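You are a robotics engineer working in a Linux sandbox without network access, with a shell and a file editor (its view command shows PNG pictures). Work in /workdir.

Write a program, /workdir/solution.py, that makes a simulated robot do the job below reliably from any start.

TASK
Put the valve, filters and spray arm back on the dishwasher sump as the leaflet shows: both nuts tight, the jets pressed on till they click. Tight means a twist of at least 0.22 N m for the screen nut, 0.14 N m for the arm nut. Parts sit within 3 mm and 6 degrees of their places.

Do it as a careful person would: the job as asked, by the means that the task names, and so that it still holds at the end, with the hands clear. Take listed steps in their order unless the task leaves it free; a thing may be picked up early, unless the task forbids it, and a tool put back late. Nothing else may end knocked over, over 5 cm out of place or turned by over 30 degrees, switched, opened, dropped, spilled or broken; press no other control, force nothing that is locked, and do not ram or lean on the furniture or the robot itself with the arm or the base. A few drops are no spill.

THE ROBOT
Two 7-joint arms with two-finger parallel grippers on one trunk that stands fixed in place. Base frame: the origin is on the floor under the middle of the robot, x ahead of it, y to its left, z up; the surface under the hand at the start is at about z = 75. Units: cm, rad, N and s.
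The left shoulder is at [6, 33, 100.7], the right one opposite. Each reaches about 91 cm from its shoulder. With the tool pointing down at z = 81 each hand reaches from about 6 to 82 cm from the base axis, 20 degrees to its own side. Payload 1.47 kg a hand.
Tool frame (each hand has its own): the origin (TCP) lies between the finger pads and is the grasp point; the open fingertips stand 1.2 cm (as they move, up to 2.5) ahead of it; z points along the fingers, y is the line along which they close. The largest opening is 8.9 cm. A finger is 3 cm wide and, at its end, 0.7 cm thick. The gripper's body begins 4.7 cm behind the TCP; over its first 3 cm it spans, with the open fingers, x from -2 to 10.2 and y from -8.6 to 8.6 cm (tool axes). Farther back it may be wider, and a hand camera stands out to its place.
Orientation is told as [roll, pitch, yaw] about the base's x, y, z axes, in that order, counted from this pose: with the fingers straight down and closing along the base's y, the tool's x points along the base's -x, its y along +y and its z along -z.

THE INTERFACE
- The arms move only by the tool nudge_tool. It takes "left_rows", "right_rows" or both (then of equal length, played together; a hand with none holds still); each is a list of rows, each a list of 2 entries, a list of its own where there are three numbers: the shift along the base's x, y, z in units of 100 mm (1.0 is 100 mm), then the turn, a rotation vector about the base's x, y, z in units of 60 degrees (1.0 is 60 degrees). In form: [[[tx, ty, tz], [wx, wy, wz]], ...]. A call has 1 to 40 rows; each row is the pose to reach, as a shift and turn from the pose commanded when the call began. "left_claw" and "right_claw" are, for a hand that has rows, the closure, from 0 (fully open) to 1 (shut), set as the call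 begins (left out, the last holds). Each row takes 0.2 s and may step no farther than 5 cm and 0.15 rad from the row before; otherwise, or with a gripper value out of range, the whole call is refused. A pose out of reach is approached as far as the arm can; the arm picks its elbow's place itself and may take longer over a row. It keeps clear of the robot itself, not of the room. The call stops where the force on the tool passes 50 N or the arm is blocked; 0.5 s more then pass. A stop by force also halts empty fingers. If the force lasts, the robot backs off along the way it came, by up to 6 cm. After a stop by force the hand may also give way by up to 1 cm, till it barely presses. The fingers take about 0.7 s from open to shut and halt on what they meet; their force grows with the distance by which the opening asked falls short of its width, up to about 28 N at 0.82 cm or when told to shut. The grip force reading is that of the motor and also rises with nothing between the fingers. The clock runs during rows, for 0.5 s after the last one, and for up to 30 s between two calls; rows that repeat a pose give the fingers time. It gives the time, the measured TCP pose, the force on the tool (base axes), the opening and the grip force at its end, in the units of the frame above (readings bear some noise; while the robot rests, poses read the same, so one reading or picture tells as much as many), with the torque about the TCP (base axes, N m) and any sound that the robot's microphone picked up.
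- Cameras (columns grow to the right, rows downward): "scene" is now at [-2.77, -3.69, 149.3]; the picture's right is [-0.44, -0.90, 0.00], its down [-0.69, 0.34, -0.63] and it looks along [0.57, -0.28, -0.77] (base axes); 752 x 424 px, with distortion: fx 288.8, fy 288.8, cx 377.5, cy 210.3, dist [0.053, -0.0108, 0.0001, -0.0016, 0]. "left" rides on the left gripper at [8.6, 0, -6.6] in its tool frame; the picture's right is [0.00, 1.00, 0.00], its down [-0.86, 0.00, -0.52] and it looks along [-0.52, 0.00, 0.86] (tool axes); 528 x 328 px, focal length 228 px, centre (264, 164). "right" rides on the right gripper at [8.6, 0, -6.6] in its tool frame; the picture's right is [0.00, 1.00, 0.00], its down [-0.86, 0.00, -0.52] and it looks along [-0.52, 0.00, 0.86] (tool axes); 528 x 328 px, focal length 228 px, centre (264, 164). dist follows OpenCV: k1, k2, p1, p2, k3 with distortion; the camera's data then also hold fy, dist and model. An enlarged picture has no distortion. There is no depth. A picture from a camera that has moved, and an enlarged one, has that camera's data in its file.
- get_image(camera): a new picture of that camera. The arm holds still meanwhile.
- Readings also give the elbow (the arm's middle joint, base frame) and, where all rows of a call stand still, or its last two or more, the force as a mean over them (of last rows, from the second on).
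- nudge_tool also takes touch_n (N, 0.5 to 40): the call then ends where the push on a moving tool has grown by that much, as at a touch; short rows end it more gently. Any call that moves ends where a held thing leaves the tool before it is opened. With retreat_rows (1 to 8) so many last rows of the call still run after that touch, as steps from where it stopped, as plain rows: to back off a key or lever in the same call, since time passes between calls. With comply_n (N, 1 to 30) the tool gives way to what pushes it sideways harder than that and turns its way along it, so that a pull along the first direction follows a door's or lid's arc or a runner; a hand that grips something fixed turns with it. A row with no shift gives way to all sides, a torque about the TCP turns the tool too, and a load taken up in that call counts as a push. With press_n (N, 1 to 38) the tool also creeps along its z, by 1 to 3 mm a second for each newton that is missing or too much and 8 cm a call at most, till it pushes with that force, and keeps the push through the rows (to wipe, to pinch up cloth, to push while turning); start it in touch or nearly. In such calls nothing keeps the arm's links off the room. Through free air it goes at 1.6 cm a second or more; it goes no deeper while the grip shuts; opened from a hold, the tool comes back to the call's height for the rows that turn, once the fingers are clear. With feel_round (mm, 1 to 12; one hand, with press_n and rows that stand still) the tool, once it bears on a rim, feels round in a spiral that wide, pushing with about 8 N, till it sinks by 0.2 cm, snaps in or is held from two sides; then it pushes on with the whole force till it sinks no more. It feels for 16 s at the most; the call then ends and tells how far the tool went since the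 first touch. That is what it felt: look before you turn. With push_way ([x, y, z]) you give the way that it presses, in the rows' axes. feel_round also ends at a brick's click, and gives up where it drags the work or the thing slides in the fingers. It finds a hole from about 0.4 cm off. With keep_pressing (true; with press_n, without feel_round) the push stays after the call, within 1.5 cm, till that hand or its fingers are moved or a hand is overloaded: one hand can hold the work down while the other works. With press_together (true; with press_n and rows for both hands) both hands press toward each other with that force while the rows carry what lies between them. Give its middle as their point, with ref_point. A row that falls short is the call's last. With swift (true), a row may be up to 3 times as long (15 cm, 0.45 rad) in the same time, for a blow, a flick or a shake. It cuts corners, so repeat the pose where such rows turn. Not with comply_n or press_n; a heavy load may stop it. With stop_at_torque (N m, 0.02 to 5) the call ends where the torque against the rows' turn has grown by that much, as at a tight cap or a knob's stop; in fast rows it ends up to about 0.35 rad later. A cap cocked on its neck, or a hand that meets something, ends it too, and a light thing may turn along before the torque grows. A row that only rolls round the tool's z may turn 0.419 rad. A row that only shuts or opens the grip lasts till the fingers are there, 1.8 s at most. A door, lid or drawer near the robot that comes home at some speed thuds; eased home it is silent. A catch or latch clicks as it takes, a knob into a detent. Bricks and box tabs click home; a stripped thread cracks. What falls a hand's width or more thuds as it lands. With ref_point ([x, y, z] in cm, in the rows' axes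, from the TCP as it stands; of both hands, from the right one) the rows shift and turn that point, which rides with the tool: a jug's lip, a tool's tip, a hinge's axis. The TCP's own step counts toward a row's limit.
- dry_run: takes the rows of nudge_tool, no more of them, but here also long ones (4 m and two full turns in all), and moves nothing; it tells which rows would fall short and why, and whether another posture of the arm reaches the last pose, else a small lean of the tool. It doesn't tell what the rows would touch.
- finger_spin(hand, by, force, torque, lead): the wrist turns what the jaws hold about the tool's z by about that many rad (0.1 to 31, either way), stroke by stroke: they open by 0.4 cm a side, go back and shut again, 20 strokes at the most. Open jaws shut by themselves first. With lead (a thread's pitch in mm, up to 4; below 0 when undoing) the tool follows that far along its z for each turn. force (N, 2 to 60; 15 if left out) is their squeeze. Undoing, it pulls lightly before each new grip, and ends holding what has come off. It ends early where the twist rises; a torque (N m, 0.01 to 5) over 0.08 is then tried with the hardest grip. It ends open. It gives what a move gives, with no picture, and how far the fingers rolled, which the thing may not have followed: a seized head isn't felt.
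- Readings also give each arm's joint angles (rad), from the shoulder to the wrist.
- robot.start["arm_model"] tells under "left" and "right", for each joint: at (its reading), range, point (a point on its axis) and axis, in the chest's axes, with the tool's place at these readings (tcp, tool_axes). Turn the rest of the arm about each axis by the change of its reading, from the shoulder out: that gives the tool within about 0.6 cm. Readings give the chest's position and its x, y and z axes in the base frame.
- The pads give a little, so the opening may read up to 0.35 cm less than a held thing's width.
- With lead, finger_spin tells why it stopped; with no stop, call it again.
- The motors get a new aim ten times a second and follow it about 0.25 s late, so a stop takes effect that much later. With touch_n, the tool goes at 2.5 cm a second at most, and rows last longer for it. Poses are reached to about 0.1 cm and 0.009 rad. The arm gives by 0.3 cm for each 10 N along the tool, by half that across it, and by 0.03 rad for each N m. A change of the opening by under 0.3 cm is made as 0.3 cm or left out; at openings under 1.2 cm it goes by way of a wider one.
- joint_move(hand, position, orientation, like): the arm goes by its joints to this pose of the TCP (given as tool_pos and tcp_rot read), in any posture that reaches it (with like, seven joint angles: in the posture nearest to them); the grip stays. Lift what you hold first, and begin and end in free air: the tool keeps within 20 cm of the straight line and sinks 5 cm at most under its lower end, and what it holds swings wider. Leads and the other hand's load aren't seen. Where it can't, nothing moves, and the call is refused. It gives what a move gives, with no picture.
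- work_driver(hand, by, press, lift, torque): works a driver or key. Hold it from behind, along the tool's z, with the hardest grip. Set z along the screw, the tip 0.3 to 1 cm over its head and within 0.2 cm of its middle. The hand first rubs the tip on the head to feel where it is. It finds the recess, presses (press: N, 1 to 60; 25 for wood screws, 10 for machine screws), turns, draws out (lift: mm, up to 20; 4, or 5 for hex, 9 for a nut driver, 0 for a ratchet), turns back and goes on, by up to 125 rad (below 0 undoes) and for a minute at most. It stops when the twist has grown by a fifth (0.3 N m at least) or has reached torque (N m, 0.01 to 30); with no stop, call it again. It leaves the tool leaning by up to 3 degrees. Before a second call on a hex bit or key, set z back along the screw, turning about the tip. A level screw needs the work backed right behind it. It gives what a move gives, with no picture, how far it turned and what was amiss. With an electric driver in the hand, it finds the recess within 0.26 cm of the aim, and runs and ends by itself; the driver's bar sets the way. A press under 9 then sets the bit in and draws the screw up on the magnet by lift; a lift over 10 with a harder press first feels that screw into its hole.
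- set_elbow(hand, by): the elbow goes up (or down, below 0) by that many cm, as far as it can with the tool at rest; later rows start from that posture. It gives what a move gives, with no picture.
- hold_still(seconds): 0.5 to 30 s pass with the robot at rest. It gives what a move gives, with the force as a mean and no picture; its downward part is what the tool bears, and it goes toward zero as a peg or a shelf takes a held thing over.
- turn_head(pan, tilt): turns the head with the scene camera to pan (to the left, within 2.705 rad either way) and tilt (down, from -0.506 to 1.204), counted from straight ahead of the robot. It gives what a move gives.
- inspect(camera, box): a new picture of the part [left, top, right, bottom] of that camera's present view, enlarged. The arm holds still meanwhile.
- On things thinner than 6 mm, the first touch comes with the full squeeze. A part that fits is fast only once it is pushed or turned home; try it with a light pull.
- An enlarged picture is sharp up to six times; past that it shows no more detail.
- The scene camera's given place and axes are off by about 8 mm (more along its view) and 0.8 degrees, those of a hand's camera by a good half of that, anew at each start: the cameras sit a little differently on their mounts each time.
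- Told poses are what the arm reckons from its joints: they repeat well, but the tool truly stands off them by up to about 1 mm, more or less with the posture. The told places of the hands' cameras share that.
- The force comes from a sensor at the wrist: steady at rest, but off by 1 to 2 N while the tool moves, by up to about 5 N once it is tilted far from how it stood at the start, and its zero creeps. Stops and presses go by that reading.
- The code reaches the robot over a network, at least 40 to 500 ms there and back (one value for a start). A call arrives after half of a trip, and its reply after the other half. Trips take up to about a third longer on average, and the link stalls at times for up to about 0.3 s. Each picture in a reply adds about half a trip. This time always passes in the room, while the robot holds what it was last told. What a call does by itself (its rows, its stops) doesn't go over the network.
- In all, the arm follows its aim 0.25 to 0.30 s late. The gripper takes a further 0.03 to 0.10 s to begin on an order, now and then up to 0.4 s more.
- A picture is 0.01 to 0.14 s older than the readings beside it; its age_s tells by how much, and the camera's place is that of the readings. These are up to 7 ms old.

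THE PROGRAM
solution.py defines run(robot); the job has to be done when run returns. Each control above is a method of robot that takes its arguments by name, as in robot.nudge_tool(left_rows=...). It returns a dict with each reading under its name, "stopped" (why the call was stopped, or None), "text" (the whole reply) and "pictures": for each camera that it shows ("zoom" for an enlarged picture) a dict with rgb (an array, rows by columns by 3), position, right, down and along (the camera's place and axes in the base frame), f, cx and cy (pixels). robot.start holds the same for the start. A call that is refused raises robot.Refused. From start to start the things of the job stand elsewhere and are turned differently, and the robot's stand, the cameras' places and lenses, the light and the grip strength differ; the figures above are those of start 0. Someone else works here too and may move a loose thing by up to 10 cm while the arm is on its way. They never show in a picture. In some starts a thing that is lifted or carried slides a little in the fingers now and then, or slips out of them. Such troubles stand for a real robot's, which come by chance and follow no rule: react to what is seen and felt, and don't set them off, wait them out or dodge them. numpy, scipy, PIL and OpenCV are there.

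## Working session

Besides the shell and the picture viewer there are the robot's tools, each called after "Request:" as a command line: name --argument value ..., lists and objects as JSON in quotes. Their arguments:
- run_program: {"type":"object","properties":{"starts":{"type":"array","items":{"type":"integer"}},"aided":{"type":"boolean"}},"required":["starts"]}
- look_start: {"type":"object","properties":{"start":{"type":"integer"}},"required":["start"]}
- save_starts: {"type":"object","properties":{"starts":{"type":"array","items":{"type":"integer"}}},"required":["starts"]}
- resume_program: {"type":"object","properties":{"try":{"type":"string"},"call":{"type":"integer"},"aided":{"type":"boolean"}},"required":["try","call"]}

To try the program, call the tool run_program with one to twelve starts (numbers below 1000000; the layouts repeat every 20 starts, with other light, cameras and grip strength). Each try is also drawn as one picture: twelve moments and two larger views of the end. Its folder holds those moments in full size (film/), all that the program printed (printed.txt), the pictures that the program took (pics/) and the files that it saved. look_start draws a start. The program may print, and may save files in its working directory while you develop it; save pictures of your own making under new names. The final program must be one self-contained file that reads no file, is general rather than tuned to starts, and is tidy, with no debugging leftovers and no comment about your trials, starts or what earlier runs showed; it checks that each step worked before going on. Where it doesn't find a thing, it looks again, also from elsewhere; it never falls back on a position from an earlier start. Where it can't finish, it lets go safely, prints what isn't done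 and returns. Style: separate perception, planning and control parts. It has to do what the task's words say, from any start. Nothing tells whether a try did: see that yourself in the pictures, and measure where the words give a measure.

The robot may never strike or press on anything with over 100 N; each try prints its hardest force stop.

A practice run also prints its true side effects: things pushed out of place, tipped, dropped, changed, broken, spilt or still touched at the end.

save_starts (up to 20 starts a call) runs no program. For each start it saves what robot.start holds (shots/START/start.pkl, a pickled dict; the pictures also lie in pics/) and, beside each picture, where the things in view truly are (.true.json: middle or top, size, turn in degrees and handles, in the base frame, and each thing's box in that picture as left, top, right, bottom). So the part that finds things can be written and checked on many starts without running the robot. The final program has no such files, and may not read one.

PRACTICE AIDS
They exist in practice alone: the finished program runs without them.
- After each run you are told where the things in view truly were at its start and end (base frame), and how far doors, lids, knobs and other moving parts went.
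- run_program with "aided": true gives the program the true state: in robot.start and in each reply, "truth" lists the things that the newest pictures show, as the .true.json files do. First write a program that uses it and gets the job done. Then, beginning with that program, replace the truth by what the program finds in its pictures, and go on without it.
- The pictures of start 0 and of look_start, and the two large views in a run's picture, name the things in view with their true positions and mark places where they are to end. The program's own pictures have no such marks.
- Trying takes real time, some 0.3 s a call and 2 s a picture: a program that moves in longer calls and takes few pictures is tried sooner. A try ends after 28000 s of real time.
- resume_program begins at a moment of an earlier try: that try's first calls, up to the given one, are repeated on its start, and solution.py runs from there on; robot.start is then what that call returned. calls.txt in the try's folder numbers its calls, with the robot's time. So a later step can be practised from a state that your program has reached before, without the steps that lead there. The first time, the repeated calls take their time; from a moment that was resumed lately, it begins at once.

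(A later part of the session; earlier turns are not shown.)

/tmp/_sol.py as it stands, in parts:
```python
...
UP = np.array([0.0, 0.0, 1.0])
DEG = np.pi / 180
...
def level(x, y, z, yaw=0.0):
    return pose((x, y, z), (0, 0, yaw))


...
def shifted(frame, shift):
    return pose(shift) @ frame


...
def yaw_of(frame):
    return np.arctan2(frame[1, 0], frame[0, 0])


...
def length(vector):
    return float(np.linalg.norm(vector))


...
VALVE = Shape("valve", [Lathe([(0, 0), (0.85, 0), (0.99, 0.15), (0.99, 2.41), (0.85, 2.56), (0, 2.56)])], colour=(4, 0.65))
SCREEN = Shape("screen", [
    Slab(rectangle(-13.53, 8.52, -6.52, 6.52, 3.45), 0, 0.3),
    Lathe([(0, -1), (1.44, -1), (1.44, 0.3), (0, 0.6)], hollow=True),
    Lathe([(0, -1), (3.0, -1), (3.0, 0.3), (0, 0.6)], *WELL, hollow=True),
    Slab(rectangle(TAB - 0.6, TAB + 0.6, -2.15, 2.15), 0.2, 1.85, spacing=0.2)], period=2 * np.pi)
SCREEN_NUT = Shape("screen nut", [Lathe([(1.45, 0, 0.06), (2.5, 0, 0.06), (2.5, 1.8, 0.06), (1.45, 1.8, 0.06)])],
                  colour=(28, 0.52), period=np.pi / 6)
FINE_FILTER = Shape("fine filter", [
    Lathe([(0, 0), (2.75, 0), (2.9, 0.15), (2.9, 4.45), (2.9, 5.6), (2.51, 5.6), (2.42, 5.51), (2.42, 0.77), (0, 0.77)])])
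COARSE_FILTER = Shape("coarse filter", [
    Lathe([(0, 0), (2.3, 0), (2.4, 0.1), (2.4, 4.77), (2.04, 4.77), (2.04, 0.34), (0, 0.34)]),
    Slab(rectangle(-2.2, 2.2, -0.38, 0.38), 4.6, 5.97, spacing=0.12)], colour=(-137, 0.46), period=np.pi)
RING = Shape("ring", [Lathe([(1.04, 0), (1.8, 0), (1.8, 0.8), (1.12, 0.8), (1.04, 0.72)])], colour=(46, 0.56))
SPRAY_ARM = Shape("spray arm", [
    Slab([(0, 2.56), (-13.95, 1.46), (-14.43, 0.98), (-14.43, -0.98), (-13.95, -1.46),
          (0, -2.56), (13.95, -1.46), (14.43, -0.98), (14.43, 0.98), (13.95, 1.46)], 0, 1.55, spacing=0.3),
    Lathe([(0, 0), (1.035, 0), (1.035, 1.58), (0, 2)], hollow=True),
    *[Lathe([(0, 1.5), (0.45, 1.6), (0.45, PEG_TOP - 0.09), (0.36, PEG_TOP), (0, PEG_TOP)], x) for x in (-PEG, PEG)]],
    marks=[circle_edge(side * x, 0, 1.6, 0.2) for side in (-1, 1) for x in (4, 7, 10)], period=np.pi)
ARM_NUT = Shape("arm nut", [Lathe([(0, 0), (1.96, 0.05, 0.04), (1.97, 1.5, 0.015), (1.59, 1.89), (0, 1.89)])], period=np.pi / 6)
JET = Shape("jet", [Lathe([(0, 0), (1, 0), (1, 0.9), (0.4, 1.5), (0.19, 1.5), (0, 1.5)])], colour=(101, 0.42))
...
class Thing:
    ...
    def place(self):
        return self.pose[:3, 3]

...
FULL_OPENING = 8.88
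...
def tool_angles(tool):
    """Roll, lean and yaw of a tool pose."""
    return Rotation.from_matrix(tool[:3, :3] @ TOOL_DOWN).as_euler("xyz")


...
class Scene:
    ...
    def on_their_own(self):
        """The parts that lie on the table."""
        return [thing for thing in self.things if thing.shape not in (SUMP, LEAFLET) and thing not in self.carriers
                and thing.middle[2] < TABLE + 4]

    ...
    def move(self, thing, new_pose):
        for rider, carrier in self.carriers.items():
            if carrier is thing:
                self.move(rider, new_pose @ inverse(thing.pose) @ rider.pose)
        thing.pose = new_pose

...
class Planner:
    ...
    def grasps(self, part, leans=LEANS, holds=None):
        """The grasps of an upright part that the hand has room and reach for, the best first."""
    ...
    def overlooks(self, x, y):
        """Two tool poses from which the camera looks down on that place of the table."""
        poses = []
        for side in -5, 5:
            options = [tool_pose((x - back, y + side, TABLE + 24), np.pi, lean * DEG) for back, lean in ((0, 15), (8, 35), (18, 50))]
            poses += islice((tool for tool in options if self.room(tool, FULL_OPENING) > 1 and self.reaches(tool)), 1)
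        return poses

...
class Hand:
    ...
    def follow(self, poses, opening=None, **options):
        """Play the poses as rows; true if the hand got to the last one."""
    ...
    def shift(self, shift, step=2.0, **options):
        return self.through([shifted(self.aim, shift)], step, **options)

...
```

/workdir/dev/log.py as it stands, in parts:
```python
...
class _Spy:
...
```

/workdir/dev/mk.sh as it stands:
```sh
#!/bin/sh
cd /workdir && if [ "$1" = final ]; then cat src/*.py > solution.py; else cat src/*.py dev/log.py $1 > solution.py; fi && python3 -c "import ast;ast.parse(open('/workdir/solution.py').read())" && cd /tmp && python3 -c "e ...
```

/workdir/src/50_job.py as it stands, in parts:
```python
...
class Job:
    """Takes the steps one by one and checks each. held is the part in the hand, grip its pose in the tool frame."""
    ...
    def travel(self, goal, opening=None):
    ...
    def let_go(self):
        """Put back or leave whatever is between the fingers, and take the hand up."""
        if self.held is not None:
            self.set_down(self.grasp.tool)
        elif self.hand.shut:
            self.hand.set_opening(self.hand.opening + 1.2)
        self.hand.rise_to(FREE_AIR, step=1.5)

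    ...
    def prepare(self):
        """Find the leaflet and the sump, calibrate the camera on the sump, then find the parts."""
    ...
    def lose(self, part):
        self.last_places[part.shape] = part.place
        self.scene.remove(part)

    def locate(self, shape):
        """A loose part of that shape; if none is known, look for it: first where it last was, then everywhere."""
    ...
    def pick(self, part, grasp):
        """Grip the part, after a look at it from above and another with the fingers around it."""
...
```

```bash
cd /workdir && sed -n 1,290p src/50_job*
```

```text
# ======================================================================================
# The job
# ======================================================================================

@dataclass(frozen=True)
class Step:
    """A part, the thing that guides it, and the spot on that thing where it goes.

    mouth and seat are heights over the table: of the guide's top, and of the part's underside when it is home.
    The part goes in with at most the push (N) and is let go `early` cm above its seat; a nut then gets the twist (N m).
    """
    name: str
    shape: Shape
    guide: Shape
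    spot: tuple
    mouth: float
    seat: float
    early: float = 0.0
    push: float = 7.0
    twist: float = 0.0


POST = (0.0, 0.0)
STEPS = [Step("valve", VALVE, SUMP, VALVE_HOLE, DECK, 3.6, early=1.55),
         Step("screen", SCREEN, SUMP, POST, POST_TOP, DECK, early=1.0, push=3.0),
         Step("screen nut", SCREEN_NUT, SUMP, POST, POST_TOP, 6.47, early=0.6, twist=0.3),
         Step("fine filter", FINE_FILTER, SCREEN, WELL, 6.45, 1.65, early=1.1),
         Step("coarse filter", COARSE_FILTER, FINE_FILTER, POST, 7.25, 2.25, early=0.2),
         Step("lower ring", RING, SUMP, POST, POST_TOP, 8.27, early=0.1, push=4.0),
         Step("spray arm", SPRAY_ARM, SUMP, POST, POST_TOP, 9.07, early=0.05),
         Step("upper ring", RING, SUMP, POST, POST_TOP, 10.7, early=0.1, push=4.0),
         Step("arm nut", ARM_NUT, SUMP, POST, POST_TOP, 11.7, early=0.6, twist=0.19),
         Step("first jet", JET, SPRAY_ARM, (-PEG, 0.0), 11.37, 10.7, push=18.0),
         Step("second jet", JET, SPRAY_ARM, (PEG, 0.0), 11.37, 10.7, push=18.0)]
SEARCH_ORDER = [SCREEN, SPRAY_ARM, COARSE_FILTER, SCREEN_NUT, FINE_FILTER, RING, RING, VALVE, JET, JET, ARM_NUT]


def vantages(*rows):
    return [tool_pose(position, yaw * DEG, lean * DEG) for position, yaw, lean in rows]


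SURVEYS = [vantages(((56, -32, 116), 270, 0), ((38, -44, 110), 180, 15), ((38, -18, 110), 180, 15),
                    ((58, -32, 110), 180, 20), ((78, -28, 106), 180, 35)),
           vantages(((76, -12, 104), 180, 30), ((54, -12, 106), 180, 15), ((30, -26, 106), 180, 15),
                    ((32, -56, 108), 180, 15), ((50, -40, 108), 180, 10), ((72, -38, 108), 180, 25))]
AROUND_SUMP = vantages(((-2, 0, 22), 180, 25), ((-2, 0, 21), 290, 0), ((-2, 0, 29), 180, 0),
                       ((-2, 0, 21), 70, 0), ((-2, 0, 18), 180, 0))
OVER_SUMP = tool_pose((0, 0, 21), np.pi, 10 * DEG)
FREE_AIR = TABLE + 24
HOVER = 4.5
AIM_OFFSETS = [(0, 0), (0, 0), (0.17, 0), (-0.17, 0), (0, 0.17), (0, -0.17), (0.3, 0), (-0.3, 0)]
# A jet goes onto its peg a little askew, or it would knock the loose spray arm aside: (toward the hub, up) in cm.
JET_ENTRY = [(0.22, 0.2), (0.22, 0), (0.22, -0.2), (0.19, -0.4), (0.14, -0.6), (-0.1, -0.8)] + [(-0.12, -1.0)] * 3
TRIES = 8


class Setback(Exception):
    """Something didn't go as planned, and the step has to be tried again."""


class Job:
    """Takes the steps one by one and checks each. held is the part in the hand, grip its pose in the tool frame."""

    def __init__(self, robot):
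        self.robot, self.hand, self.scene = robot, Hand(robot), Scene()
        self.planner = Planner(self.hand.arm, self.scene)
        self.held = self.grip = self.grasp = self.gauge = None
        self.seated, self.last_places = {}, {}

    @property
    def sump(self):
        return self.scene.one(SUMP)

    # ---- moving ----

    def travel(self, goal, opening=None):
        hand = self.hand
        for _ in range(3):
            hand.aim = hand.pose
            corners = self.planner.route(hand.pose, goal, max(opening or 0, hand.opening), self.held, self.grip)
            arrived = hand.through(corners, opening=opening)
            self.check_hold()
            if arrived:
                return
            hand.rise_to(FREE_AIR)
            self.check_hold()
            hand.swing(shifted(goal, max(0.0, FREE_AIR - goal[2, 3]) * UP))
            self.check_hold()
        raise Setback("the hand didn't get there")

    def check_hold(self):
        """Keeps the scene up with the held part, and notes if it has left the fingers."""
        if self.held is not None:
            self.scene.move(self.held, self.hand.pose @ self.grip)
            if self.hand.opening < 0.5 * self.grasp.width:
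                part, self.held = self.held, None
                self.lose(part)
                raise Setback(f"the {part.shape.name} slipped out of the fingers")

    def reach_around(self, grasp):
        """Go down till the open fingers stand on both sides of a part."""
        hand = self.hand
        hand.settle(shifted(grasp.tool, (hand.pose[2, 3] - grasp.tool[2, 3]) * UP))
        if hand.sink(grasp.tool[2, 3]) > 0.3:
            raise Setback("something is in the way of the fingers")

    def close_on(self, grasp):
        self.hand.set_opening(0)
        if abs(self.hand.opening - grasp.width) > 0.35:
            raise Setback("the fingers didn't get hold")

    def centre_on(self, grasp):
        """Grip a nut that sits on the post with the tool's axis right on the post's, feeling from two sides; gives the TCP."""
        hand, tool = self.hand, grasp.tool
        for turn in -np.pi / 2, np.pi / 2:
            tool = turned(tool, UP * turn, tool[:3, 3])
            hand.through([shifted(tool, (hand.aim[2, 3] - tool[2, 3]) * UP)], opening=grasp.opening)
            self.reach_around(replace(grasp, tool=tool))
            self.close_on(grasp)
            hand.yield_sideways()
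            tool = pose(hand.aim[:3, 3], tool[:3, :3])
            if turn < 0:
                hand.set_opening(grasp.opening)
        return np.r_[tool[:2, 3], grasp.tool[2, 3]]

    def release(self, grasp, rise=LOOK_HEIGHT):
        self.held = None
        self.hand.set_opening(grasp.opening)
        self.hand.shift(rise * UP, step=1.0)

    def let_go(self):
        """Put back or leave whatever is between the fingers, and take the hand up."""
        if self.held is not None:
            self.set_down(self.grasp.tool)
        elif self.hand.shut:
            self.hand.set_opening(self.hand.opening + 1.2)
        self.hand.rise_to(FREE_AIR, step=1.5)

    # ---- looking ----

    def observe(self, thing, play, margin=1.0, **frame):
        """The thing as a close picture from here shows it, within that play of where it should be."""
        view = self.hand.look(apply(thing.pose, thing.shape.edges[:, :3]), margin)
        return recognise(thing, [view], play, self.scene.besides(thing), **frame)

    def survey(self, poses):
        views = []
        for goal in poses:
            if self.planner.reaches(goal):
                self.travel(goal, FULL_OPENING)
                views.append(self.hand.look())
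        return views

    def prepare(self):
        """Find the leaflet and the sump, calibrate the camera on the sump, then find the parts."""
        park_left_arm(self.robot)
        self.hand.rise_to(SURVEYS[0][0][2, 3])
        self.hand.swing(SURVEYS[0][0])
        views = []
        for poses in SURVEYS:
            views += self.survey(poses)
            for shape in LEAFLET, SUMP:
                if not self.scene.one(shape) and (found := search(shape, views, self.scene.things)):
                    self.scene.add(found)
            if self.sump:
                self.calibrate_camera(views)
                return self.take_stock(views)
        raise Setback("the sump isn't to be seen")

    def take_stock(self, views):
        """Strike off the loose parts that the views show to be gone, and look for all that are missing."""
        for part in self.scene.on_their_own():
            others = self.scene.besides(part)
            view = best_views(part, views, others)[0]
            if view.clear_share(part, others) > 0.7 and recognise(part, [view], [0.4, 0.4, 0, 0, 0, 0], others).quality < SEEN:
                self.scene.remove(part)
        for index, shape in enumerate(SEARCH_ORDER):
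            if self.scene.count(shape) < SEARCH_ORDER[:index + 1].count(shape):
                if found := search(shape, views, self.scene.things):
                    self.scene.add(found)

    def follow_sump(self, views):
        """See whether the sump still stands where it did; if not, find it again, with all that is on it."""
        sump, play = self.sump, [0.6, 0.6, 0, 0, 0, 0.04]
        if fit(sump, views[:1], play, self.scene.besides(sump)).quality < SEEN:
            found = search(SUMP, views, [thing for thing in self.scene.besides(sump) if thing not in self.scene.carriers])
            if found:
                self.scene.move(sump, level(*found.place[:2], sump.place[2], yaw_of(found.pose)))
        self.travel(sump.pose @ OVER_SUMP)
        found = fit(sump, [self.hand.look(apply(sump.pose, SUMP.edges[:, :3]))], play, self.scene.besides(sump))
        if found.quality > CLEAR and length(found.place - sump.place) + 10 * length(turn_between(sump.pose, found.pose)) > 0.2:
            self.scene.move(sump, found.pose)

    def recover(self):
        """After a setback: empty the hand, and look at everything anew."""
        self.let_go()
        if self.sump:
            views = self.survey(SURVEYS[0])
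            self.follow_sump(views)
            self.take_stock(views)

    def calibrate_camera(self, earlier_views):
        views = []
        for goal in AROUND_SUMP:
            self.travel(self.sump.pose @ goal)
            views.append(self.hand.look(apply(self.sump.pose, [(*WELL, DECK), (*POST, POST_TOP), (*VALVE_HOLE, DECK)]), 3))
        for play in [1.5, 1.5, 0.8, 0, 0, 0.05], [0.2, 0.2, 0.2, 0.01, 0.01, 0.01]:
            sightings = [(view, fit(self.sump, [view], play)) for view in views]
            self.hand.mount, self.sump.pose = calibrate(sightings, self.hand.told_mount)
            for view in views + earlier_views:
                view.camera = view.tool @ self.hand.mount

    def lose(self, part):
        self.last_places[part.shape] = part.place
        self.scene.remove(part)

    def locate(self, shape):
        """A loose part of that shape; if none is known, look for it: first where it last was, then everywhere."""
        if part := self.scene.loose(shape):
            return part
        rounds = [(poses, WORK_AREA) for poses in SURVEYS]
        if shape in self.last_places:
            x, y, _ = self.last_places[shape]
            rounds.insert(0, (self.planner.overlooks(x, y), (x - 16, x + 16, y - 16, y + 16)))
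        for poses, area in rounds:
            if part := search(shape, self.survey(poses), self.scene.things + self.scene.decoys, area):
                self.scene.add(part)
                return part
        raise Setback(f"no {shape.name} is to be seen")

    def measure_grip(self, view, at_rest=False):
        """Learn from the view how the part sits in the fingers; gives how far it has slid or swung.

        One picture tells the distance of a small part poorly. That is gauged while the part still rests where it was
        gripped, and later a slide is taken to be straight down or up unless the picture clearly says otherwise.
        """
        part, tool = self.held, view.tool
        axes, pads = level(0, 0, 0, tool_angles(tool)[2])[:3, :3], apply(tool, (0, 0, fingertip(self.hand.opening) - 0.5))
        turn = part.shape.period / 2 if part.shape.period < 1 else 0.1 if at_rest else 0.03

        def refit(start, play=(0.4, 0.15, 0.4, 0, 0.04, turn)):
            return recognise(start, [view], play, self.scene.besides(part), axes=axes, pivot=pads)

        found = refit(part)
        for play in () if at_rest else ((0.3, 0, 1.5, 0, 0, turn), (0.2, 0, 0.3, 0, 0.6, 0)):
            rival = refit(part, play)
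            if parting(rival, found) > 0.3 and (rival := refit(rival)).quality > found.quality + 0.02:
                found = rival
        if found.quality < SEEN:
            raise Setback(f"the {part.shape.name} isn't to be made out between the fingers")
        if part.shape.radius < 4:
            sight = (found.middle - view.eye) / length(found.middle - view.eye)
            drift = apply(found.pose @ inverse(part.pose), pads) - pads
            if at_rest:
                self.gauge = -drift[2] / sight[2]
            upright = -(drift @ axes[:, 0]) / (sight @ axes[:, 0])
            found.pose = shifted(found.pose, sight * (upright if abs(upright - self.gauge) < 0.3 and not at_rest else self.gauge))
        slide = parting(found, part)
        self.grip = inverse(tool) @ found.pose
        self.scene.move(part, found.pose)
        return slide

    # ---- the stages of a step ----

    def choose_seat(self, step, part, tool, opening):
        """Where to let go of the part when the hand holds it as it would at that tool pose; or None."""
        grip = inverse(tool) @ part.pose
        x, y, _ = apply(self.scene.one(step.guide).pose, (*step.spot, 0))
        yaws = yaw_of(self.sump.pose) + (np.array([0, np.pi]) if step.shape.period == np.pi else ALL_ROUND)
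        handy = 1.5 * np.pi if step.shape is JET else np.pi
        yaws = sorted(yaws, key=lambda yaw: abs(wrap(tool_angles(level(0, 0, 0, yaw) @ inverse(grip))[2] - handy)))
        heights = TABLE + step.seat + step.early + np.array([0] if step.shape is JET else [0, 0.15, 0.3])
        seats = (level(x, y, height, yaw) for yaw in yaws for height in heights)
        return self.planner.placing(part, grip, opening, seats, step.mouth + HOVER - step.seat)

    def fetch(self, step):
        """Pick up the step's part in a grip that will let the hand put it in its place."""
        part = self.locate(step.shape)
        if part.shape in (SPRAY_ARM, JET) and not next(self.planner.grasps(part, leans=[0.0]), None):
            (self.drag_aside if part.shape is SPRAY_ARM else self.carry_aside)(part)
            part = self.locate(step.shape)
        for grasp in self.planner.grasps(part):
            if not part.shape.period:
                part.pose = level(*part.place, tool_angles(grasp.tool)[2])
            if self.choose_seat(step, part, grasp.tool, grasp.opening) is not None:
                return self.pick(part, grasp)
        self.lose(part)
        raise Setback(f"the hand has no room to grip the {step.shape.name}")
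```

```bash
cd /workdir && sed -n 290,540p src/50_job*; cat dev/log.py
```

```text
        raise Setback(f"the hand has no room to grip the {step.shape.name}")

    def drag_aside(self, part):
        """Drag a long part over the table to where the fingers fit around its middle."""
        if plan := self.planner.making_room(part):
            grasp, shift = plan
            self.pick(part, grasp)
            self.hand.shift(shift, step=0.4, touch_n=8.0)
            self.check_hold()
            self.release(grasp)

    def carry_aside(self, part):
        """Carry a small part to a place with room all round it."""
        spots = [shifted(part.pose, spot - part.place) for spot in self.planner.free_spots(part)[:12]]
        for grasp in self.planner.grasps(part):
            spot = self.planner.placing(part, inverse(grasp.tool) @ part.pose, grasp.opening, spots, LOOK_HEIGHT)
            if spot is not None:
                self.pick(part, grasp)
                return self.set_down(spot @ inverse(self.grip))

    def set_down(self, tool):
        """Lower the held part till it stands, with the tool near that pose, and let go."""
        self.travel(shifted(tool, 2 * UP))
        self.hand.sink(tool[2, 3] - 0.5, step=0.15, touch=3.0)
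        self.check_hold()
        self.lose(self.held)
        self.release(self.grasp)

    def pick(self, part, grasp):
        """Grip the part, after a look at it from above and another with the fingers around it."""
        self.travel(shifted(grasp.tool, LOOK_HEIGHT * UP), grasp.opening)
        found = self.observe(part, [1, 1, 0, 0, 0, min(part.shape.period / 2, 0.26)], margin=1.5)
        if found.quality > SEEN:
            change = found.pose @ inverse(part.pose) if part.shape.period > 1 else pose(found.place - part.place)
            grasp = replace(grasp, tool=change @ grasp.tool)
            self.scene.move(part, found.pose)
            self.reach_around(grasp)
            found = self.observe(part, [0.3, 0.3, 0, 0, 0, 0])
        if found.quality < SEEN:
            self.lose(part)
            raise Setback(f"the {part.shape.name} isn't where it was")
        self.close_on(grasp)
        self.held, self.grasp, self.grip = part, grasp, inverse(self.hand.pose) @ part.pose
        self.measure_grip(self.hand.look(apply(part.pose, part.shape.edges[:, :3]), 1.5), at_rest=True)

    def sight(self, step, seat):
        """Measure the held part and its guide in one picture. Gives the seat as seen there, and how far the part has slid."""
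        part, guide = self.held, self.scene.one(step.guide)
        mouth = np.r_[seat[:2, 3], TABLE + step.mouth]
        view = self.hand.look(np.vstack([apply(part.pose, part.shape.edges[:, :3]), mouth, mouth + (2, 0, 0)]), 1.2)
        slide = self.measure_grip(view)
        swing = 0.1 if guide.shape is SPRAY_ARM else 0
        others = self.scene.besides(guide)
        seen = fit(guide, [view], [0.25, 0.25, 0, 0, 0, swing], others, pivot=guide.place)
        if seen.quality < SEEN / 2 and len(view.visible_edges(guide, others)) > 100:
            raise Setback(f"the {guide.shape.name} isn't where it was")
        if seen.quality > CLEAR:
            seat = level(*apply(seen.pose, (*step.spot, 0))[:2], seat[2, 3], yaw_of(seat))
        return seat, slide

    def hover(self, step, gap):
        """Hold the part level that far over the guide's mouth; gives the seat as seen from there."""
        for _ in range(3):
            seat = self.choose_seat(step, self.held, self.hand.pose, self.grasp.opening)
            if seat is None:
                break
            self.travel(level(*seat[:2, 3], TABLE + step.mouth + gap, yaw_of(seat)) @ inverse(self.grip))
            seat, slide = self.sight(step, seat)
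            if slide < 0.3:
                return seat
        raise Setback(f"the {step.name} sits badly in the fingers")

    def put_in(self, step):
        """Lower the held part onto its post or into its hole, let go, and see that it is there."""
        hand, part = self.hand, self.held
        seat, start = self.hover(step, HOVER), TABLE + step.mouth + 0.6
        for offset in AIM_OFFSETS:
            goal = shifted(seat, (*offset, 0)) @ inverse(self.grip)
            hand.settle(shifted(goal, (start - seat[2, 3]) * UP))
            entered = hand.insert(goal[2, 3], step.push)
            self.check_hold()
            if entered:
                self.release(self.grasp)
                height = TABLE + step.seat + (step.early if step.twist else 0)
                return self.confirm(step, part, level(*seat[:2, 3], height, yaw_of(part.pose)))
            hand.shift((hand.pose[2, 3] + 0.8 - hand.aim[2, 3]) * UP, step=0.3)
            self.check_hold()
            seat, slide = self.sight(step, seat)
            start = part.place[2]
            if slide > 0.3:
                seat, start = self.hover(step, HOVER), TABLE + step.mouth + 0.6
        raise Setback(f"the {step.name} doesn't go in")

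    def confirm(self, step, part, expected):
        """See that the part sits as expected, and note it as seated."""
        self.scene.move(part, expected)
        found = self.observe(part, [0.1, 0.1, step.early + 0.6, 0, 0, min(part.shape.period / 2, 0.26)], pivot=part.place)
        if found.quality < SEEN:
            self.lose(part)
            raise Setback(f"the {step.name} isn't on its seat")
        if found.place[2] - expected[2, 3] > 0.3:
            self.scene.move(part, found.pose)
            raise Setback(f"the {step.name} sits too high")
        self.scene.move(part, level(*expected[:3, 3], yaw_of(found.pose)))
        self.seated[step], self.scene.carriers[part] = part, self.scene.one(step.guide)

    def measure_turn(self, part, play):
        """Learn from a picture how a part on the post is turned against the sump; false if it doesn't show."""
        view = self.hand.look(apply(self.sump.pose, SUMP.edges[:, :3]))
        sump = fit(self.sump, [view], [0.2, 0.2, 0, 0, 0, 0.01], self.scene.besides(self.sump))
        found = fit(part, [view], [0.2, 0.2, 0, 0, 0, play], self.scene.besides(part), pivot=part.place)
        if min(found.quality, sump.quality) < SEEN:
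            return False
        self.scene.move(part, level(*part.place, yaw_of(self.sump.pose) + yaw_of(found.pose) - yaw_of(sump.pose)))
        return True

    def turn_by(self, part, turn):
        start, shares = self.hand.aim, np.linspace(0, 1, 2 + int(abs(turn) / 0.06))[1:]
        self.hand.through([turned(start, UP * share * turn, part.place) for share in shares])
        self.scene.move(part, turned(part.pose, UP * turn_between(start, self.hand.pose)[2], part.place))

    def turn_to(self, part, angle, tolerance):
        """Turn a part on the post till it lies at that angle to the sump.

        The view from above decides. The last degrees are steered by the view from the grip, less what that has misjudged.
        """
        def left():
            return wrap(yaw_of(self.sump.pose) + angle - yaw_of(part.pose))

        misjudged, judged = [], None
        for _ in range(TRIES):
            self.travel(self.sump.pose @ OVER_SUMP)
            if not self.measure_turn(part, 0.2) and not self.measure_turn(part, part.shape.period / 2):
                raise Setback(f"the {part.shape.name} isn't to be seen on the post")
            if abs(left()) < tolerance:
                return
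            if judged is not None and abs(left() - judged) < 0.03:
                misjudged.append(left() - judged)
            lead, judged = sum(misjudged) / (len(misjudged) + 0.3), None
            plan = self.planner.turning(part, left())
            if plan is None:
                break
            grasp, turn = plan
            self.travel(shifted(grasp.tool, 3 * UP), grasp.opening)
            self.reach_around(grasp)
            self.close_on(grasp)
            if abs(turn) > 0.1:
                self.turn_by(part, turn)
            for _ in range(5 if abs(left()) < 0.1 else 0):
                if not self.measure_turn(part, 0.04):
                    break
                judged = left()
                if abs(judged + lead) < tolerance / 2:
                    break
                self.turn_by(part, judged + lead)
                judged = -lead
            self.release(grasp, 3.0)
        raise Setback(f"the {part.shape.name} doesn't line up with the sump")

    def tighten(self, step):
        """Grip the nut squarely on the post and screw it down till the twist is reached."""
        hand, nut, hold = self.hand, self.seated[step], SPIN_HOLDS[step.shape]
        self.scene.move(nut, level(*nut.place[:2], TABLE + step.seat, yaw_of(nut.pose)))
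        grasp = Grasp(pad_pose(hold, nut, np.pi, 0.0), hold.width, hold.width + 1.6)
        self.travel(shifted(grasp.tool, 4 * UP), grasp.opening)
        centre = self.centre_on(grasp)
        for _ in range(6):
            tight = hand.screw(2 * np.pi, step.twist)
            if tight or hand.opening < grasp.width:
                break
            hand.shift(centre - hand.aim[:3, 3])
        self.release(grasp)
        hand.rise_to(FREE_AIR)
        hand.swing(self.sump.pose @ OVER_SUMP)
        self.travel(shifted(grasp.tool, LOOK_HEIGHT * UP))
        found = self.observe(nut, [0.1, 0.1, 0.8, 0, 0, nut.shape.period / 2])
        self.scene.move(nut, level(*nut.place, yaw_of(found.pose)))
        if not tight or found.quality < SEEN or found.place[2] - nut.place[2] > 0.2:
            raise Setback(f"the {step.name} isn't screwed home")

    def press_on(self, step):
        """Slip the held jet onto its peg and press till it snaps."""
        hand, jet, arm = self.hand, self.held, self.scene.one(SPRAY_ARM)
        for _ in range(4):
            seat = self.hover(step, 1.6)
            inward = (arm.place - seat[:3, 3]) * (1, 1, 0) / PEG
            on_peg = shifted(seat, (step.mouth - step.seat) * UP) @ inverse(self.grip)
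            path = [shifted(on_peg, along * inward + up * UP) for along, up in JET_ENTRY]
            hand.settle(path[0])
            hand.follow(path[1:])
            self.check_hold()
            entered = on_peg[2, 3] - hand.pose[2, 3] > 0.78
            if entered and hand.press(step.push):
                hand.shift((hand.pose[2, 3] + 0.85 - hand.aim[2, 3]) * UP, step=0.2)
                self.release(self.grasp)
                return self.confirm(step, jet, seat)
            hand.shift((on_peg[2, 3] + 1.6 - hand.aim[2, 3]) * UP, step=0.3)
            if entered:
                break
        raise Setback(f"the {step.name} doesn't snap on")

    def take(self, step):
        if step not in self.seated:
            if step.shape is JET:
                self.turn_to(self.scene.one(SPRAY_ARM), 0 if step.spot[0] < 0 else np.pi, 3 * DEG)
            self.fetch(step)
            if step.shape is JET:
                self.press_on(step)
            else:
                self.put_in(step)
        part = self.seated[step]
        if step.shape is SCREEN:
            self.turn_to(part, 0, 0.4 * DEG)
        if step.shape is SPRAY_ARM:
            part.pose = level(*part.place, yaw_of(self.sump.pose) + wrap(yaw_of(part.pose) - yaw_of(self.sump.pose), np.pi))
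        if step.twist:
            self.tighten(step)

    def finish(self):
        self.turn_to(self.scene.one(SPRAY_ARM), np.pi, 3 * DEG)

    def persist(self, name, action, *arguments):
        """Do the action, again after each setback; true once it has worked."""
        for attempt in range(TRIES):
            try:
                if attempt:
                    self.recover()
                action(*arguments)
                return True
            except (Setback, self.robot.Refused) as setback:
                print(f"{name}: {setback}")
        return False


def run(robot):
    job = Job(robot)
    tasks = [("survey", job.prepare), *((step.name, job.take, step) for step in STEPS), ("last check", job.finish)]
    while tasks and job.persist(*tasks[0]):
        tasks.pop(0)
    job.persist("letting go", job.let_go)
    job.hand.rise_to(TABLE + 32)
    print("Not done: " + ", ".join(task[0] for task in tasks) if tasks else "Done.")


# ---------------- dev logging ----------------
import pickle, time, os, sys
np.set_printoptions(precision=2,suppress=True,linewidth=200)
_LOG=open('log.txt','w'); _TR=open('trace.txt','w'); _PI=open('pics.txt','w'); _S=dict(n=0,t=0,truth={},hand=None,job=None)
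def _log(*a): print(f"[{_S['t']:.0f}]",*a,file=_LOG,flush=True)
def overlay(v,things,others=(),gamma=.7):
    im=(255*(v.rgb/255)**gamma).astype(np.uint8).copy()
    for t in things:
        e=v.visible_edges(t,[o for o in list(others)+list(things) if o is not t])
        if not len(e): continue
        s=v.edge_support(e,t.pose[None],1.5)[0]
        for u,q in zip(v.project(apply(t.pose,e[:,:3])),s):
            cv2.circle(im,tuple(np.round(u*16).astype(int)),13,(0,255,255) if q>.4 else (255,0,255),-1,cv2.LINE_AA,4)
    return im
_fit=fit
def fit(thing,views,play,others=(),axes=None,pivot=None):
    f=_fit(thing,views,play,others,axes,pivot); f0=sys._getframe(1); who=f0.f_code.co_name
    if who=='recognise': who=f0.f_back.f_code.co_name.replace('refit','grip')
    if who=='observe': who=f0.f_back.f_back.f_code.co_name
    if who=='grip' and len(np.nonzero(play)[0])<4 and play[1]==0: return f
    if who not in('search','calibrate_camera','<listcomp>'):
        _S['n']+=1; os.makedirs('ov',exist_ok=True); cv2.imwrite(f"ov/{_S['n']:03d}.jpg",overlay(views[0],[f],others)[...,::-1])
        _log(f"  fit{_S['n']:03d} {who} {thing.shape.name} q {f.quality:.2f} d {f.place-thing.place} at {f.place} yaw {yaw_of(f.pose)/DEG:.1f} tilt {tilt_of(f.pose)/DEG:.1f}")
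    return f
_cal=calibrate
def calibrate(*a):
    m,p=_cal(*a); pickle.dump((m,p),open('cal.pkl','wb')); d=inverse(a[1])@m; _log('  calibrated',d[:3,3],turn_between(np.eye(4),d)/DEG,p[:3,3]); return m,p
_search=search
def search(shape,*a,**k):
    f=_search(shape,*a,**k); _log('  search',shape.name,None if f is None else f'{f.quality:.2f} {f.place} tilt {tilt_of(f.pose)/DEG:.0f}'); return f
_rd=Hand._read
def _read(self,reply,aim=None):
    ok=_rd(self,reply,aim); _S['t']=reply['time_s']
    if aim is not None: print(f"{_S['t']:.1f}",sys._getframe(2).f_code.co_name,int(ok),*np.r_[aim[:3,3],self.pose[:3,3]-aim[:3,3],turn_between(aim,self.pose)/DEG,self.force,self.opening].round(3),file=_TR,flush=True)
    extra=[l.replace('the force on the tool changed by as much as was asked','TOUCH').split('; the commanded')[0][:150] for l in reply['text'].split('\n') if not l.startswith(('held still','left','right','chest','head','time_s','stops so far')) and l]
    if extra or (aim is not None and not ok): _log('    ',sys._getframe(2).f_code.co_name,self.pose[:3,3],'F',self.force,'w',self.opening,extra)
    return ok
Hand._read=_read
def _wrap(cls,name):
    f=getattr(cls,name)
    def g(self,*a,**k):
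        h=self if cls is Hand else self.hand
        if cls is not Hand and name!='close_on': _log(name,*[getattr(x,'name',None) or x.shape.name for x in a if isinstance(x,(Step,Thing,Shape))])
        try: r=f(self,*a,**k)
        except Setback as e:
            if name in('take','prepare','finish','recover'): _log('!! SETBACK',e)
            raise
        if name=='close_on' or cls is Hand and not(name=='sink' and abs(r)<.15): _log('    ',name,'->',r if not isinstance(r,float) else round(r,2),h.pose[:3,3],(tool_angles(h.pose)/DEG).round(),'F',h.force,'w',h.opening)
        return r
    setattr(cls,name,g)
for _n in 'prepare recover take finish pick close_on put_in press_on turn_to tighten set_down right_part drag_aside carry_aside'.split():
    if hasattr(Job,_n): _wrap(Job,_n)
for _n in 'sink press swing yield_sideways'.split(): _wrap(Hand,_n)
class _Spy:
    def __init__(s,r): s._r=r; s.start=r.start; s.Refused=r.Refused
    def __getattr__(s,n):
        def g(**k):
            o=getattr(s._r,n)(**k); held=_S['job'].held if _S['job'] else None
            if n in('inspect','get_image'):
                p=o['pictures']['zoom' if n=='inspect' else 'right']; h=_S['job'].hand; T=h.pose
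                C=pose(p['position'],np.column_stack([p[a] for a in ('right','down','along')])); M=T@h.told_mount
                print(_S['t'],*np.r_[T[:3,3],tool_angles(T),h.opening,C[:3,3]-M[:3,3],turn_between(M,C)/DEG].round(4),file=_PI,flush=True)
            for t in o.get('truth') or []:
                c=np.array(t['centre']); known=_S['truth'].setdefault(t['name'],[])
                if not any(length(c-x)<.25 for x in known):
                    if known and _S['t']>60: _log('        truth',t['name'],c,t['yaw'],t['tilt'])
                    known.append(c)
            return o
        return g
_init=Job.__init__
def _i(self,robot): _init(self,robot); _S['job']=self
Job.__init__=_i
_run=run
def run(robot):
    try: _run(_Spy(robot))
    finally:
        _log('end'); os.system('true')
```

```bash
cd /workdir && cp -r src src_032 && ls dev && cat dev/lib.py && cat dev/ed.py && grep -n "slipped" -B6 -A14 runs/032_start23/log.txt | cut -c1-200 | head -50
```

```text
ba0.py
ba1.py
base.py
c1.py
cal.pkl
cal2.pkl
dbg.py
e1.py
ed.py
g.py
g5.pkl
geo.py
j1.py
j2.py
jetlib.py
k.py
lay.py
lay2.py
lib.py
log.py
m1.py
mk.sh
mont.py
ovs.py
p1.py
p2.py
p3.py
r2.py
s1.py
s2.py
s3.py
s4.py
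sheet.py
show13.py
show13b.py
st1.py
st2.py
st3.py
st4.py
t1.py
t2.py
t3.py
t4.py
t5.py
t6.py
t7.py
t8.py
v1.py
v2.py
v3.py
vis0.py
x1.py
x10.py
x11.py
x12.py
x13.py
x2.py
x3.py
x4.py
x5.py
x6.py
x7.py
x8.py
x9.py
import sys,glob,pickle,time,os,json
_src=''.join(open(f).read() for f in sorted(glob.glob('/workdir/src/*.py')))
open('/tmp/_sol.py','w').write(_src)
exec(compile(_src,'/tmp/_sol.py','exec'))
np.set_printoptions(precision=3,suppress=True,linewidth=170)
CAMERA_MOUNT = pose((8.6, 0, -6.6), np.array([[0, 1, 0], [-0.8555, 0, -0.5178], [-0.5178, 0, 0.8555]]).T)
def oldview(p,corr,w):
    told=pose(p['position'],np.column_stack([p[a] for a in ('right','down','along')])); return View(p,told@inverse(CAMERA_MOUNT),w,CAMERA_MOUNT@corr)
def views_of(run):
    rows=np.loadtxt(f'/workdir/runs/{run}/pics.txt'); mount,sump=pickle.load(open(f'/workdir/runs/{run}/cal.pkl','rb')); F=runpics(run)[-len(rows):]
    def get(i):
        p=json.load(open(F[i][:-4]+'.json')); p['rgb']=cv2.imread(F[i])[...,::-1].copy()
        return View(p,tool_at(rows[i,1:4],rows[i,4:7]),rows[i,7],mount)
    return rows[:,0],get,Thing(SUMP,sump)
R_DOWN=np.diag([-1.0,1.0,-1.0])
def tool_of(p): return pose(p['tcp'],Rotation.from_euler('xyz',p['rpy']).as_matrix()@R_DOWN)
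def mkview(p,corr=np.eye(4)):
    return oldview(p,corr,p.get('w',8.9))
def data(s): return pickle.load(open(f'/workdir/runs/013_start{s}/data.pkl','rb'))
def overlay(v,things,others=(),gamma=.7):
    im=(255*(v.rgb/255)**gamma).astype(np.uint8).copy()
    for t in things:
        e=v.visible_edges(t,[o for o in list(others)+list(things) if o is not t])
        if not len(e): continue
        s=v.edge_support(e,t.pose[None],1.5)[0]
        for u,q in zip(v.project(apply(t.pose,e[:,:3])),s):
            cv2.circle(im,tuple(np.round(u*16).astype(int)),13,(0,255,255) if q>.4 else (255,0,255),-1,cv2.LINE_AA,4)
    return im
def sheet(ims,cols,out='/workdir/pics/a.png',scale=1):
    ims=[cv2.resize(i,None,fx=scale,fy=scale,interpolation=cv2.INTER_AREA if scale<1 else cv2.INTER_CUBIC) if scale!=1 else i for i in ims]
    H=max(i.shape[0] for i in ims); W=max(i.shape[1] for i in ims)
    ims=[np.pad(i,((0,H-i.shape[0]),(0,W-i.shape[1]),(0,0))) for i in ims]
    while len(ims)%cols: ims.append(np.zeros_like(ims[0]))
    cv2.imwrite(out,np.vstack([np.hstack(ims[i:i+cols]) for i in range(0,len(ims),cols)])[...,::-1])
def label(im,text):
    im=np.ascontiguousarray(im); cv2.putText(im,text,(4,14),0,.45,(0,0,0),3); cv2.putText(im,text,(4,14),0,.45,(255,255,0),1); return im
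SHAPES={'check valve':VALVE,'filter screen':SCREEN,'fine filter':FINE_FILTER,'coarse filter':COARSE_FILTER,'thrust ring':RING,'spray arm':SPRAY_ARM,'screen nut':SCREEN_NUT,'arm nut':ARM_NUT,'spray jet':JET,'dishwasher sump':SUMP}
def true_thing(t):
    c=t['centre']; y=t['yaw']*DEG; n=t['name']; z=t['foot_top_z'][0]
    if n=='dishwasher sump': return Thing(SUMP,level(c[0],c[1],75,y+np.pi)@pose((2.5,2.15,0)))
    if n=='filter screen': return Thing(SCREEN,level(c[0],c[1],z,y+np.pi)@pose((2.5,0,0)))
    return Thing(SHAPES[n],level(c[0],c[1],z,y))
def runpic(run,n,corr=np.eye(4),w=8.9):
    f=glob.glob(f'/workdir/runs/{run}*/pics/{n:03d}_*.png')[0]
    p=json.load(open(f[:-4]+'.json')); p['rgb']=cv2.imread(f)[...,::-1].copy()
    return oldview(p,corr,w)
def true_leaflet(t): return Thing(LEAFLET,level(*t['centre'][:2],75,t['yaw']*DEG+np.pi)@pose((0,9.52,0)))
def true_all(T): return [true_leaflet(t) if 'leaflet' in t['name'] else true_thing(t) for t in T]
def err(f,T):
    c=[t for t in T if t.shape is f.shape]; t=min(c,key=lambda t:length(t.place-f.place))
    return length(t.place-f.place),(wrap(yaw_of(f.pose)-yaw_of(t.pose),f.shape.period)/DEG if f.shape.period>1 else 0)
def data2(s): return pickle.load(open(f'/workdir/runs/{"022" if s<10 else "023"}_start{s}/data.pkl','rb'))
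def runpics(run):
    out=[]
    for f in sorted(glob.glob(f'/workdir/runs/{run}/pics/*.png')):
        if f.endswith(('right.png','zoom.png')): out.append(f)
    return out
def loadview(f,corr=np.eye(4),w=8.9):
    p=json.load(open(f[:-4]+'.json')); p['rgb']=cv2.imread(f)[...,::-1].copy()
    return oldview(p,corr,w)
def runcal(run):
    import re
    c=f'/tmp/cal_{run}.pkl'
    if os.path.exists(c): return pickle.load(open(c,'rb'))
    m=re.search(r'search sump [\d.]+ \[(.+?)\]',open(f'/workdir/runs/{run}/log.txt').read()); cur=Thing(SUMP,level(*map(float,m[1].split())))
    cv=[loadview(f) for f in [f for f in runpics(run) if f.endswith('zoom.png')][:5]]
    for play in ([1.5,1.5,.8,0,0,.05],[.2,.2,.2,.01,.01,.01]):
        m,cur.pose=calibrate([(v,fit(cur,[v],play)) for v in cv],CAMERA_MOUNT); corr=inverse(CAMERA_MOUNT)@m
        for v in cv: v.camera=v.tool@m
    pickle.dump((corr,cur.pose),open(c,'wb')); return corr,cur.pose
def sub(path, old, new, count=1):
    path='/workdir/src/'+path
    s=open(path).read(); assert s.count(old)>=1, (path, old[:80]); open(path,'w').write(s.replace(old,new,count))
def between(path, start, end, new):
    path='/workdir/src/'+path
    s=open(path).read(); a=s.index(start); b=s.index(end,a+1) if end else len(s); open(path,'w').write(s[:a]+new+s[b:])
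35-[162]   fit008 pick screen q 0.69 d [0.02 0.01 0.  ] at [ 85.1  -28.21  75.  ] yaw 175.6 tilt 0.0
36-[164]      close_on -> None [ 78.87 -27.71  78.03] [  0.   8. 176.] F [-0.1  0.  -0.3] w 4.41
37-[165]   fit009 grip screen q 0.66 d [0.01 0.02 0.01] at [ 85.09 -28.21  75.01] yaw 175.6 tilt 0.2
38-[165] put_in screen
39-[165]         truth filter screen [ 87.3 -28.6  75.9] -5.0 0
40-[167]      through [ 77.49 -27.88  86.49] F [ 0.2  0.  -0.2] w 0.0 ['stopped in row 4 (right hand): the held thing left the tool']
41:[167] !! SETBACK the screen slipped out of the fingers
42-[167] recover
43-[197]   fit010 follow_sump sump q 0.71 d [0.02 0.08 0.  ] at [ 64.55 -29.85  75.04] yaw 0.2 tilt 0.0
44-[202]   fit011 follow_sump sump q 0.69 d [-0.03 -0.03  0.  ] at [ 64.51 -29.96  75.04] yaw 0.2 tilt 0.0
45-[202]   fit012 take_stock spray arm q 0.44 d [0.05 0.01 0.  ] at [ 62.03 -16.98  75.  ] yaw -179.9 tilt 0.0
46-[202]   fit013 take_stock coarse filter q 0.54 d [-0.07 -0.01  0.  ] at [ 28.12 -35.82  75.  ] yaw -159.0 tilt 0.0
47-[202]   fit014 take_stock screen nut q 0.66 d [-0.12  0.04  0.  ] at [ 42.5  -31.21  75.  ] yaw 12.3 tilt 0.0
48-[202]   fit015 take_stock fine filter q 0.73 d [-0.06  0.02  0.  ] at [ 43.22 -46.18  75.  ] yaw 0.0 tilt 0.0
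49-[202]   fit016 take_stock ring q 0.78 d [-0.03 -0.03  0.  ] at [ 28.17 -28.23  75.  ] yaw 0.0 tilt 0.0
50-[202]   fit017 take_stock ring q 0.77 d [-0.03  0.01  0.  ] at [ 29.38 -17.29  75.  ] yaw 0.0 tilt 0.0
51-[202]   fit018 take_stock jet q 0.47 d [-0.07  0.02  0.  ] at [ 34.26 -31.81  75.  ] yaw 0.0 tilt 0.0
52-[202]   fit019 take_stock jet q 0.37 d [-0.12  0.1   0.  ] at [ 39.28 -38.41  75.  ] yaw 0.0 tilt 0.0
53-[202]   fit020 take_stock arm nut q 0.69 d [-0.03 -0.01  0.  ] at [ 36.48 -21.33  75.  ] yaw -2.3 tilt 0.0
54-[202]   search screen 0.77 [ 84.85 -28.39  75.  ] tilt 0
55-[202] take screen
```

```bash
cd /workdir && cat > dev/x14.py <<'EOF'

# experiment: drop parts from mid-lift and see how they land
def run(robot):
    spy=_Spy(robot); job=Job(spy); hand=job.hand
    job.prepare(); out=open('drops.txt','w'); rng=np.random.default_rng(int(robot.start['right_tool_pos'][0]*100))
    names={VALVE:'check valve',SCREEN:'filter screen',FINE_FILTER:'fine filter',COARSE_FILTER:'coarse filter',RING:'thrust ring',SPRAY_ARM:'spray arm',SCREEN_NUT:'screen nut',ARM_NUT:'arm nut',JET:'spray jet'}
    for rep in range(2):
      for part in [p for p in job.scene.on_their_own()]:
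        if part.shape in (SCREEN,SPRAY_ARM) and rep: continue
        try:
            grasp=next(job.planner.grasps(part),None)
            if grasp is None: continue
            job.pick(part,grasp); was=part.place.copy()
            h=rng.uniform(4,9)
            hand.shift(h*UP,step=3.5)
            side=rng.normal(size=3)*(0.5,0.5,0)
            hand.follow([shifted(hand.aim,(2.5*UP+side)*k) for k in range(1,5)],opening=grasp.width+0.5)
            job.held=None; job.scene.move(part,level(*was,yaw_of(part.pose)))
            robot.hold_still(seconds=2)
            job.travel(job.planner.overlooks(*was[:2])[0],FULL_OPENING)
            r=robot.get_image(camera='right')
            T=[t for t in r['truth'] if t['name'].startswith(names[part.shape])]
            t=min(T,key=lambda t:length(np.array(t['centre'][:2])-was[:2])) if T else None
            print(part.shape.name,f'h {h:.1f} lean {tool_angles(grasp.tool)[1]/DEG:.0f}',was.round(1),None if t is None else (t['centre'],t['yaw'],t['tilt']),file=out,flush=True)
            job.lose(part)
            if t is not None and t['tilt']<5:
                job.locate(part.shape)
        except Setback as e:
            print(part.shape.name,'setback',e,file=out,flush=True); job.let_go()
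EOF
dev/mk.sh dev/x14.py
```

```text
ok
```

Request:
run_program --starts '[3]' --aided true

```text
start 3: the program ran to its end; ended at 558 s after 331 calls; force stops 0; side effects: wu valve on the floor; picture: runs/033_start3/film.png
truly, at the start (base frame, cm): check valve middle [42.4, -13.9, 76.3], turned 37.0 degrees; filter screen middle [87.6, -28.5, 75.9], turned -5.0 degrees; fine filter middle [43.2, -46.1, 77.8], turned -159.0 degrees; coarse filter middle [28.2, -35.8, 78.0], turned 25.0 degrees; thrust ring middle [28.2, -28.1, 75.4], turned -36.0 degrees; spray arm middle [62.0, -17.0, 76.1], turned 180.0 degrees; thrust ring middle [29.4, -17.3, 75.4], turned -74.0 degrees; screen nut middle [42.6, -31.2, 75.9], turned -33.0 degrees; arm nut middle [36.5, -21.3, 76.0], turned -49.0 degrees; spray jet middle [39.4, -38.4, 75.7], turned 112.0 degrees; spray jet middle [34.4, -31.8, 75.7], turned 62.0 degrees; dishwasher leaflet middle [71.4, -61.1, 88.3], turned -175.0 degrees; dishwasher sump middle [62.0, -32.2, 81.4], turned -180.0 degrees
truly, at the end (base frame, cm): check valve middle [35.9, -35.2, 1.0], turned -16.0 degrees; filter screen middle [87.2, -28.4, 75.9], turned -5.0 degrees; fine filter middle [40.1, -47.8, 77.8], turned -163.0 degrees; coarse filter middle [32.7, -39.7, 77.4], turned 49.0 degrees; thrust ring middle [37.6, -26.9, 75.4], turned -29.0 degrees; spray arm middle [62.0, -17.0, 76.1], turned 180.0 degrees; thrust ring middle [30.1, -17.4, 75.4], turned -80.0 degrees; screen nut middle [42.0, -32.2, 75.9], turned -30.0 degrees; arm nut middle [32.0, -21.0, 76.0], turned -5.0 degrees; spray jet middle [39.4, -38.4, 75.7], turned 112.0 degrees; spray jet middle [34.8, -31.2, 75.7], turned 64.0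 degrees; dishwasher sump middle [62.0, -32.2, 81.4], turned -180.0 degrees
```

```bash
cd /workdir && cat runs/033_start3/drops.txt
```

```text
screen h 6.3 lean 8 [ 85.1 -28.3  75. ] ([87.2, -28.4, 75.9], -5.0, 0)
coarse filter h 8.8 lean 0 [ 28.1 -35.8  75. ] ([28.1, -35.7, 78.0], 26.0, 0)
screen nut h 7.0 lean 0 [ 42.5 -31.2  75. ] ([42.1, -31.8, 75.9], -26.0, 0)
fine filter h 5.6 lean 0 [ 43.2 -46.2  75. ] ([40.6, -43.2, 77.8], -165.0, 0)
ring h 7.7 lean 0 [ 28.2 -28.1  75. ] ([28.0, -28.2, 75.4], -29.0, 0)
ring h 8.5 lean 0 [ 29.4 -17.3  75. ] ([30.7, -17.9, 75.4], -81.0, 0)
valve h 6.4 lean 0 [ 42.4 -13.9  75. ] ([35.9, -35.2, 1.0], -16.0, 90)
jet setback the jet isn't where it was
jet h 6.1 lean 0 [ 34.4 -31.9  75. ] ([35.0, -31.4, 75.7], 65.0, 0)
arm nut h 7.0 lean 0 [ 36.5 -21.3  75. ] ([33.8, -19.7, 76.0], -45.0, 0)
coarse filter h 8.1 lean 0 [ 28.1 -35.8  75. ] ([32.7, -39.7, 77.4], 49.0, 90)
screen nut h 4.3 lean 0 [ 42.1 -31.8  75. ] ([42.0, -32.2, 75.9], -30.0, 0)
fine filter h 6.5 lean 0 [ 40.6 -43.2  75. ] ([40.1, -47.8, 77.8], -163.0, 0)
ring setback the ring isn't where it was
jet h 5.0 lean 0 [ 35.  -31.5  75. ] ([34.8, -31.2, 75.7], 64.0, 0)
arm nut h 4.3 lean 0 [ 33.8 -19.8  75. ] ([32.0, -21.0, 76.0], -5.0, 0)
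```

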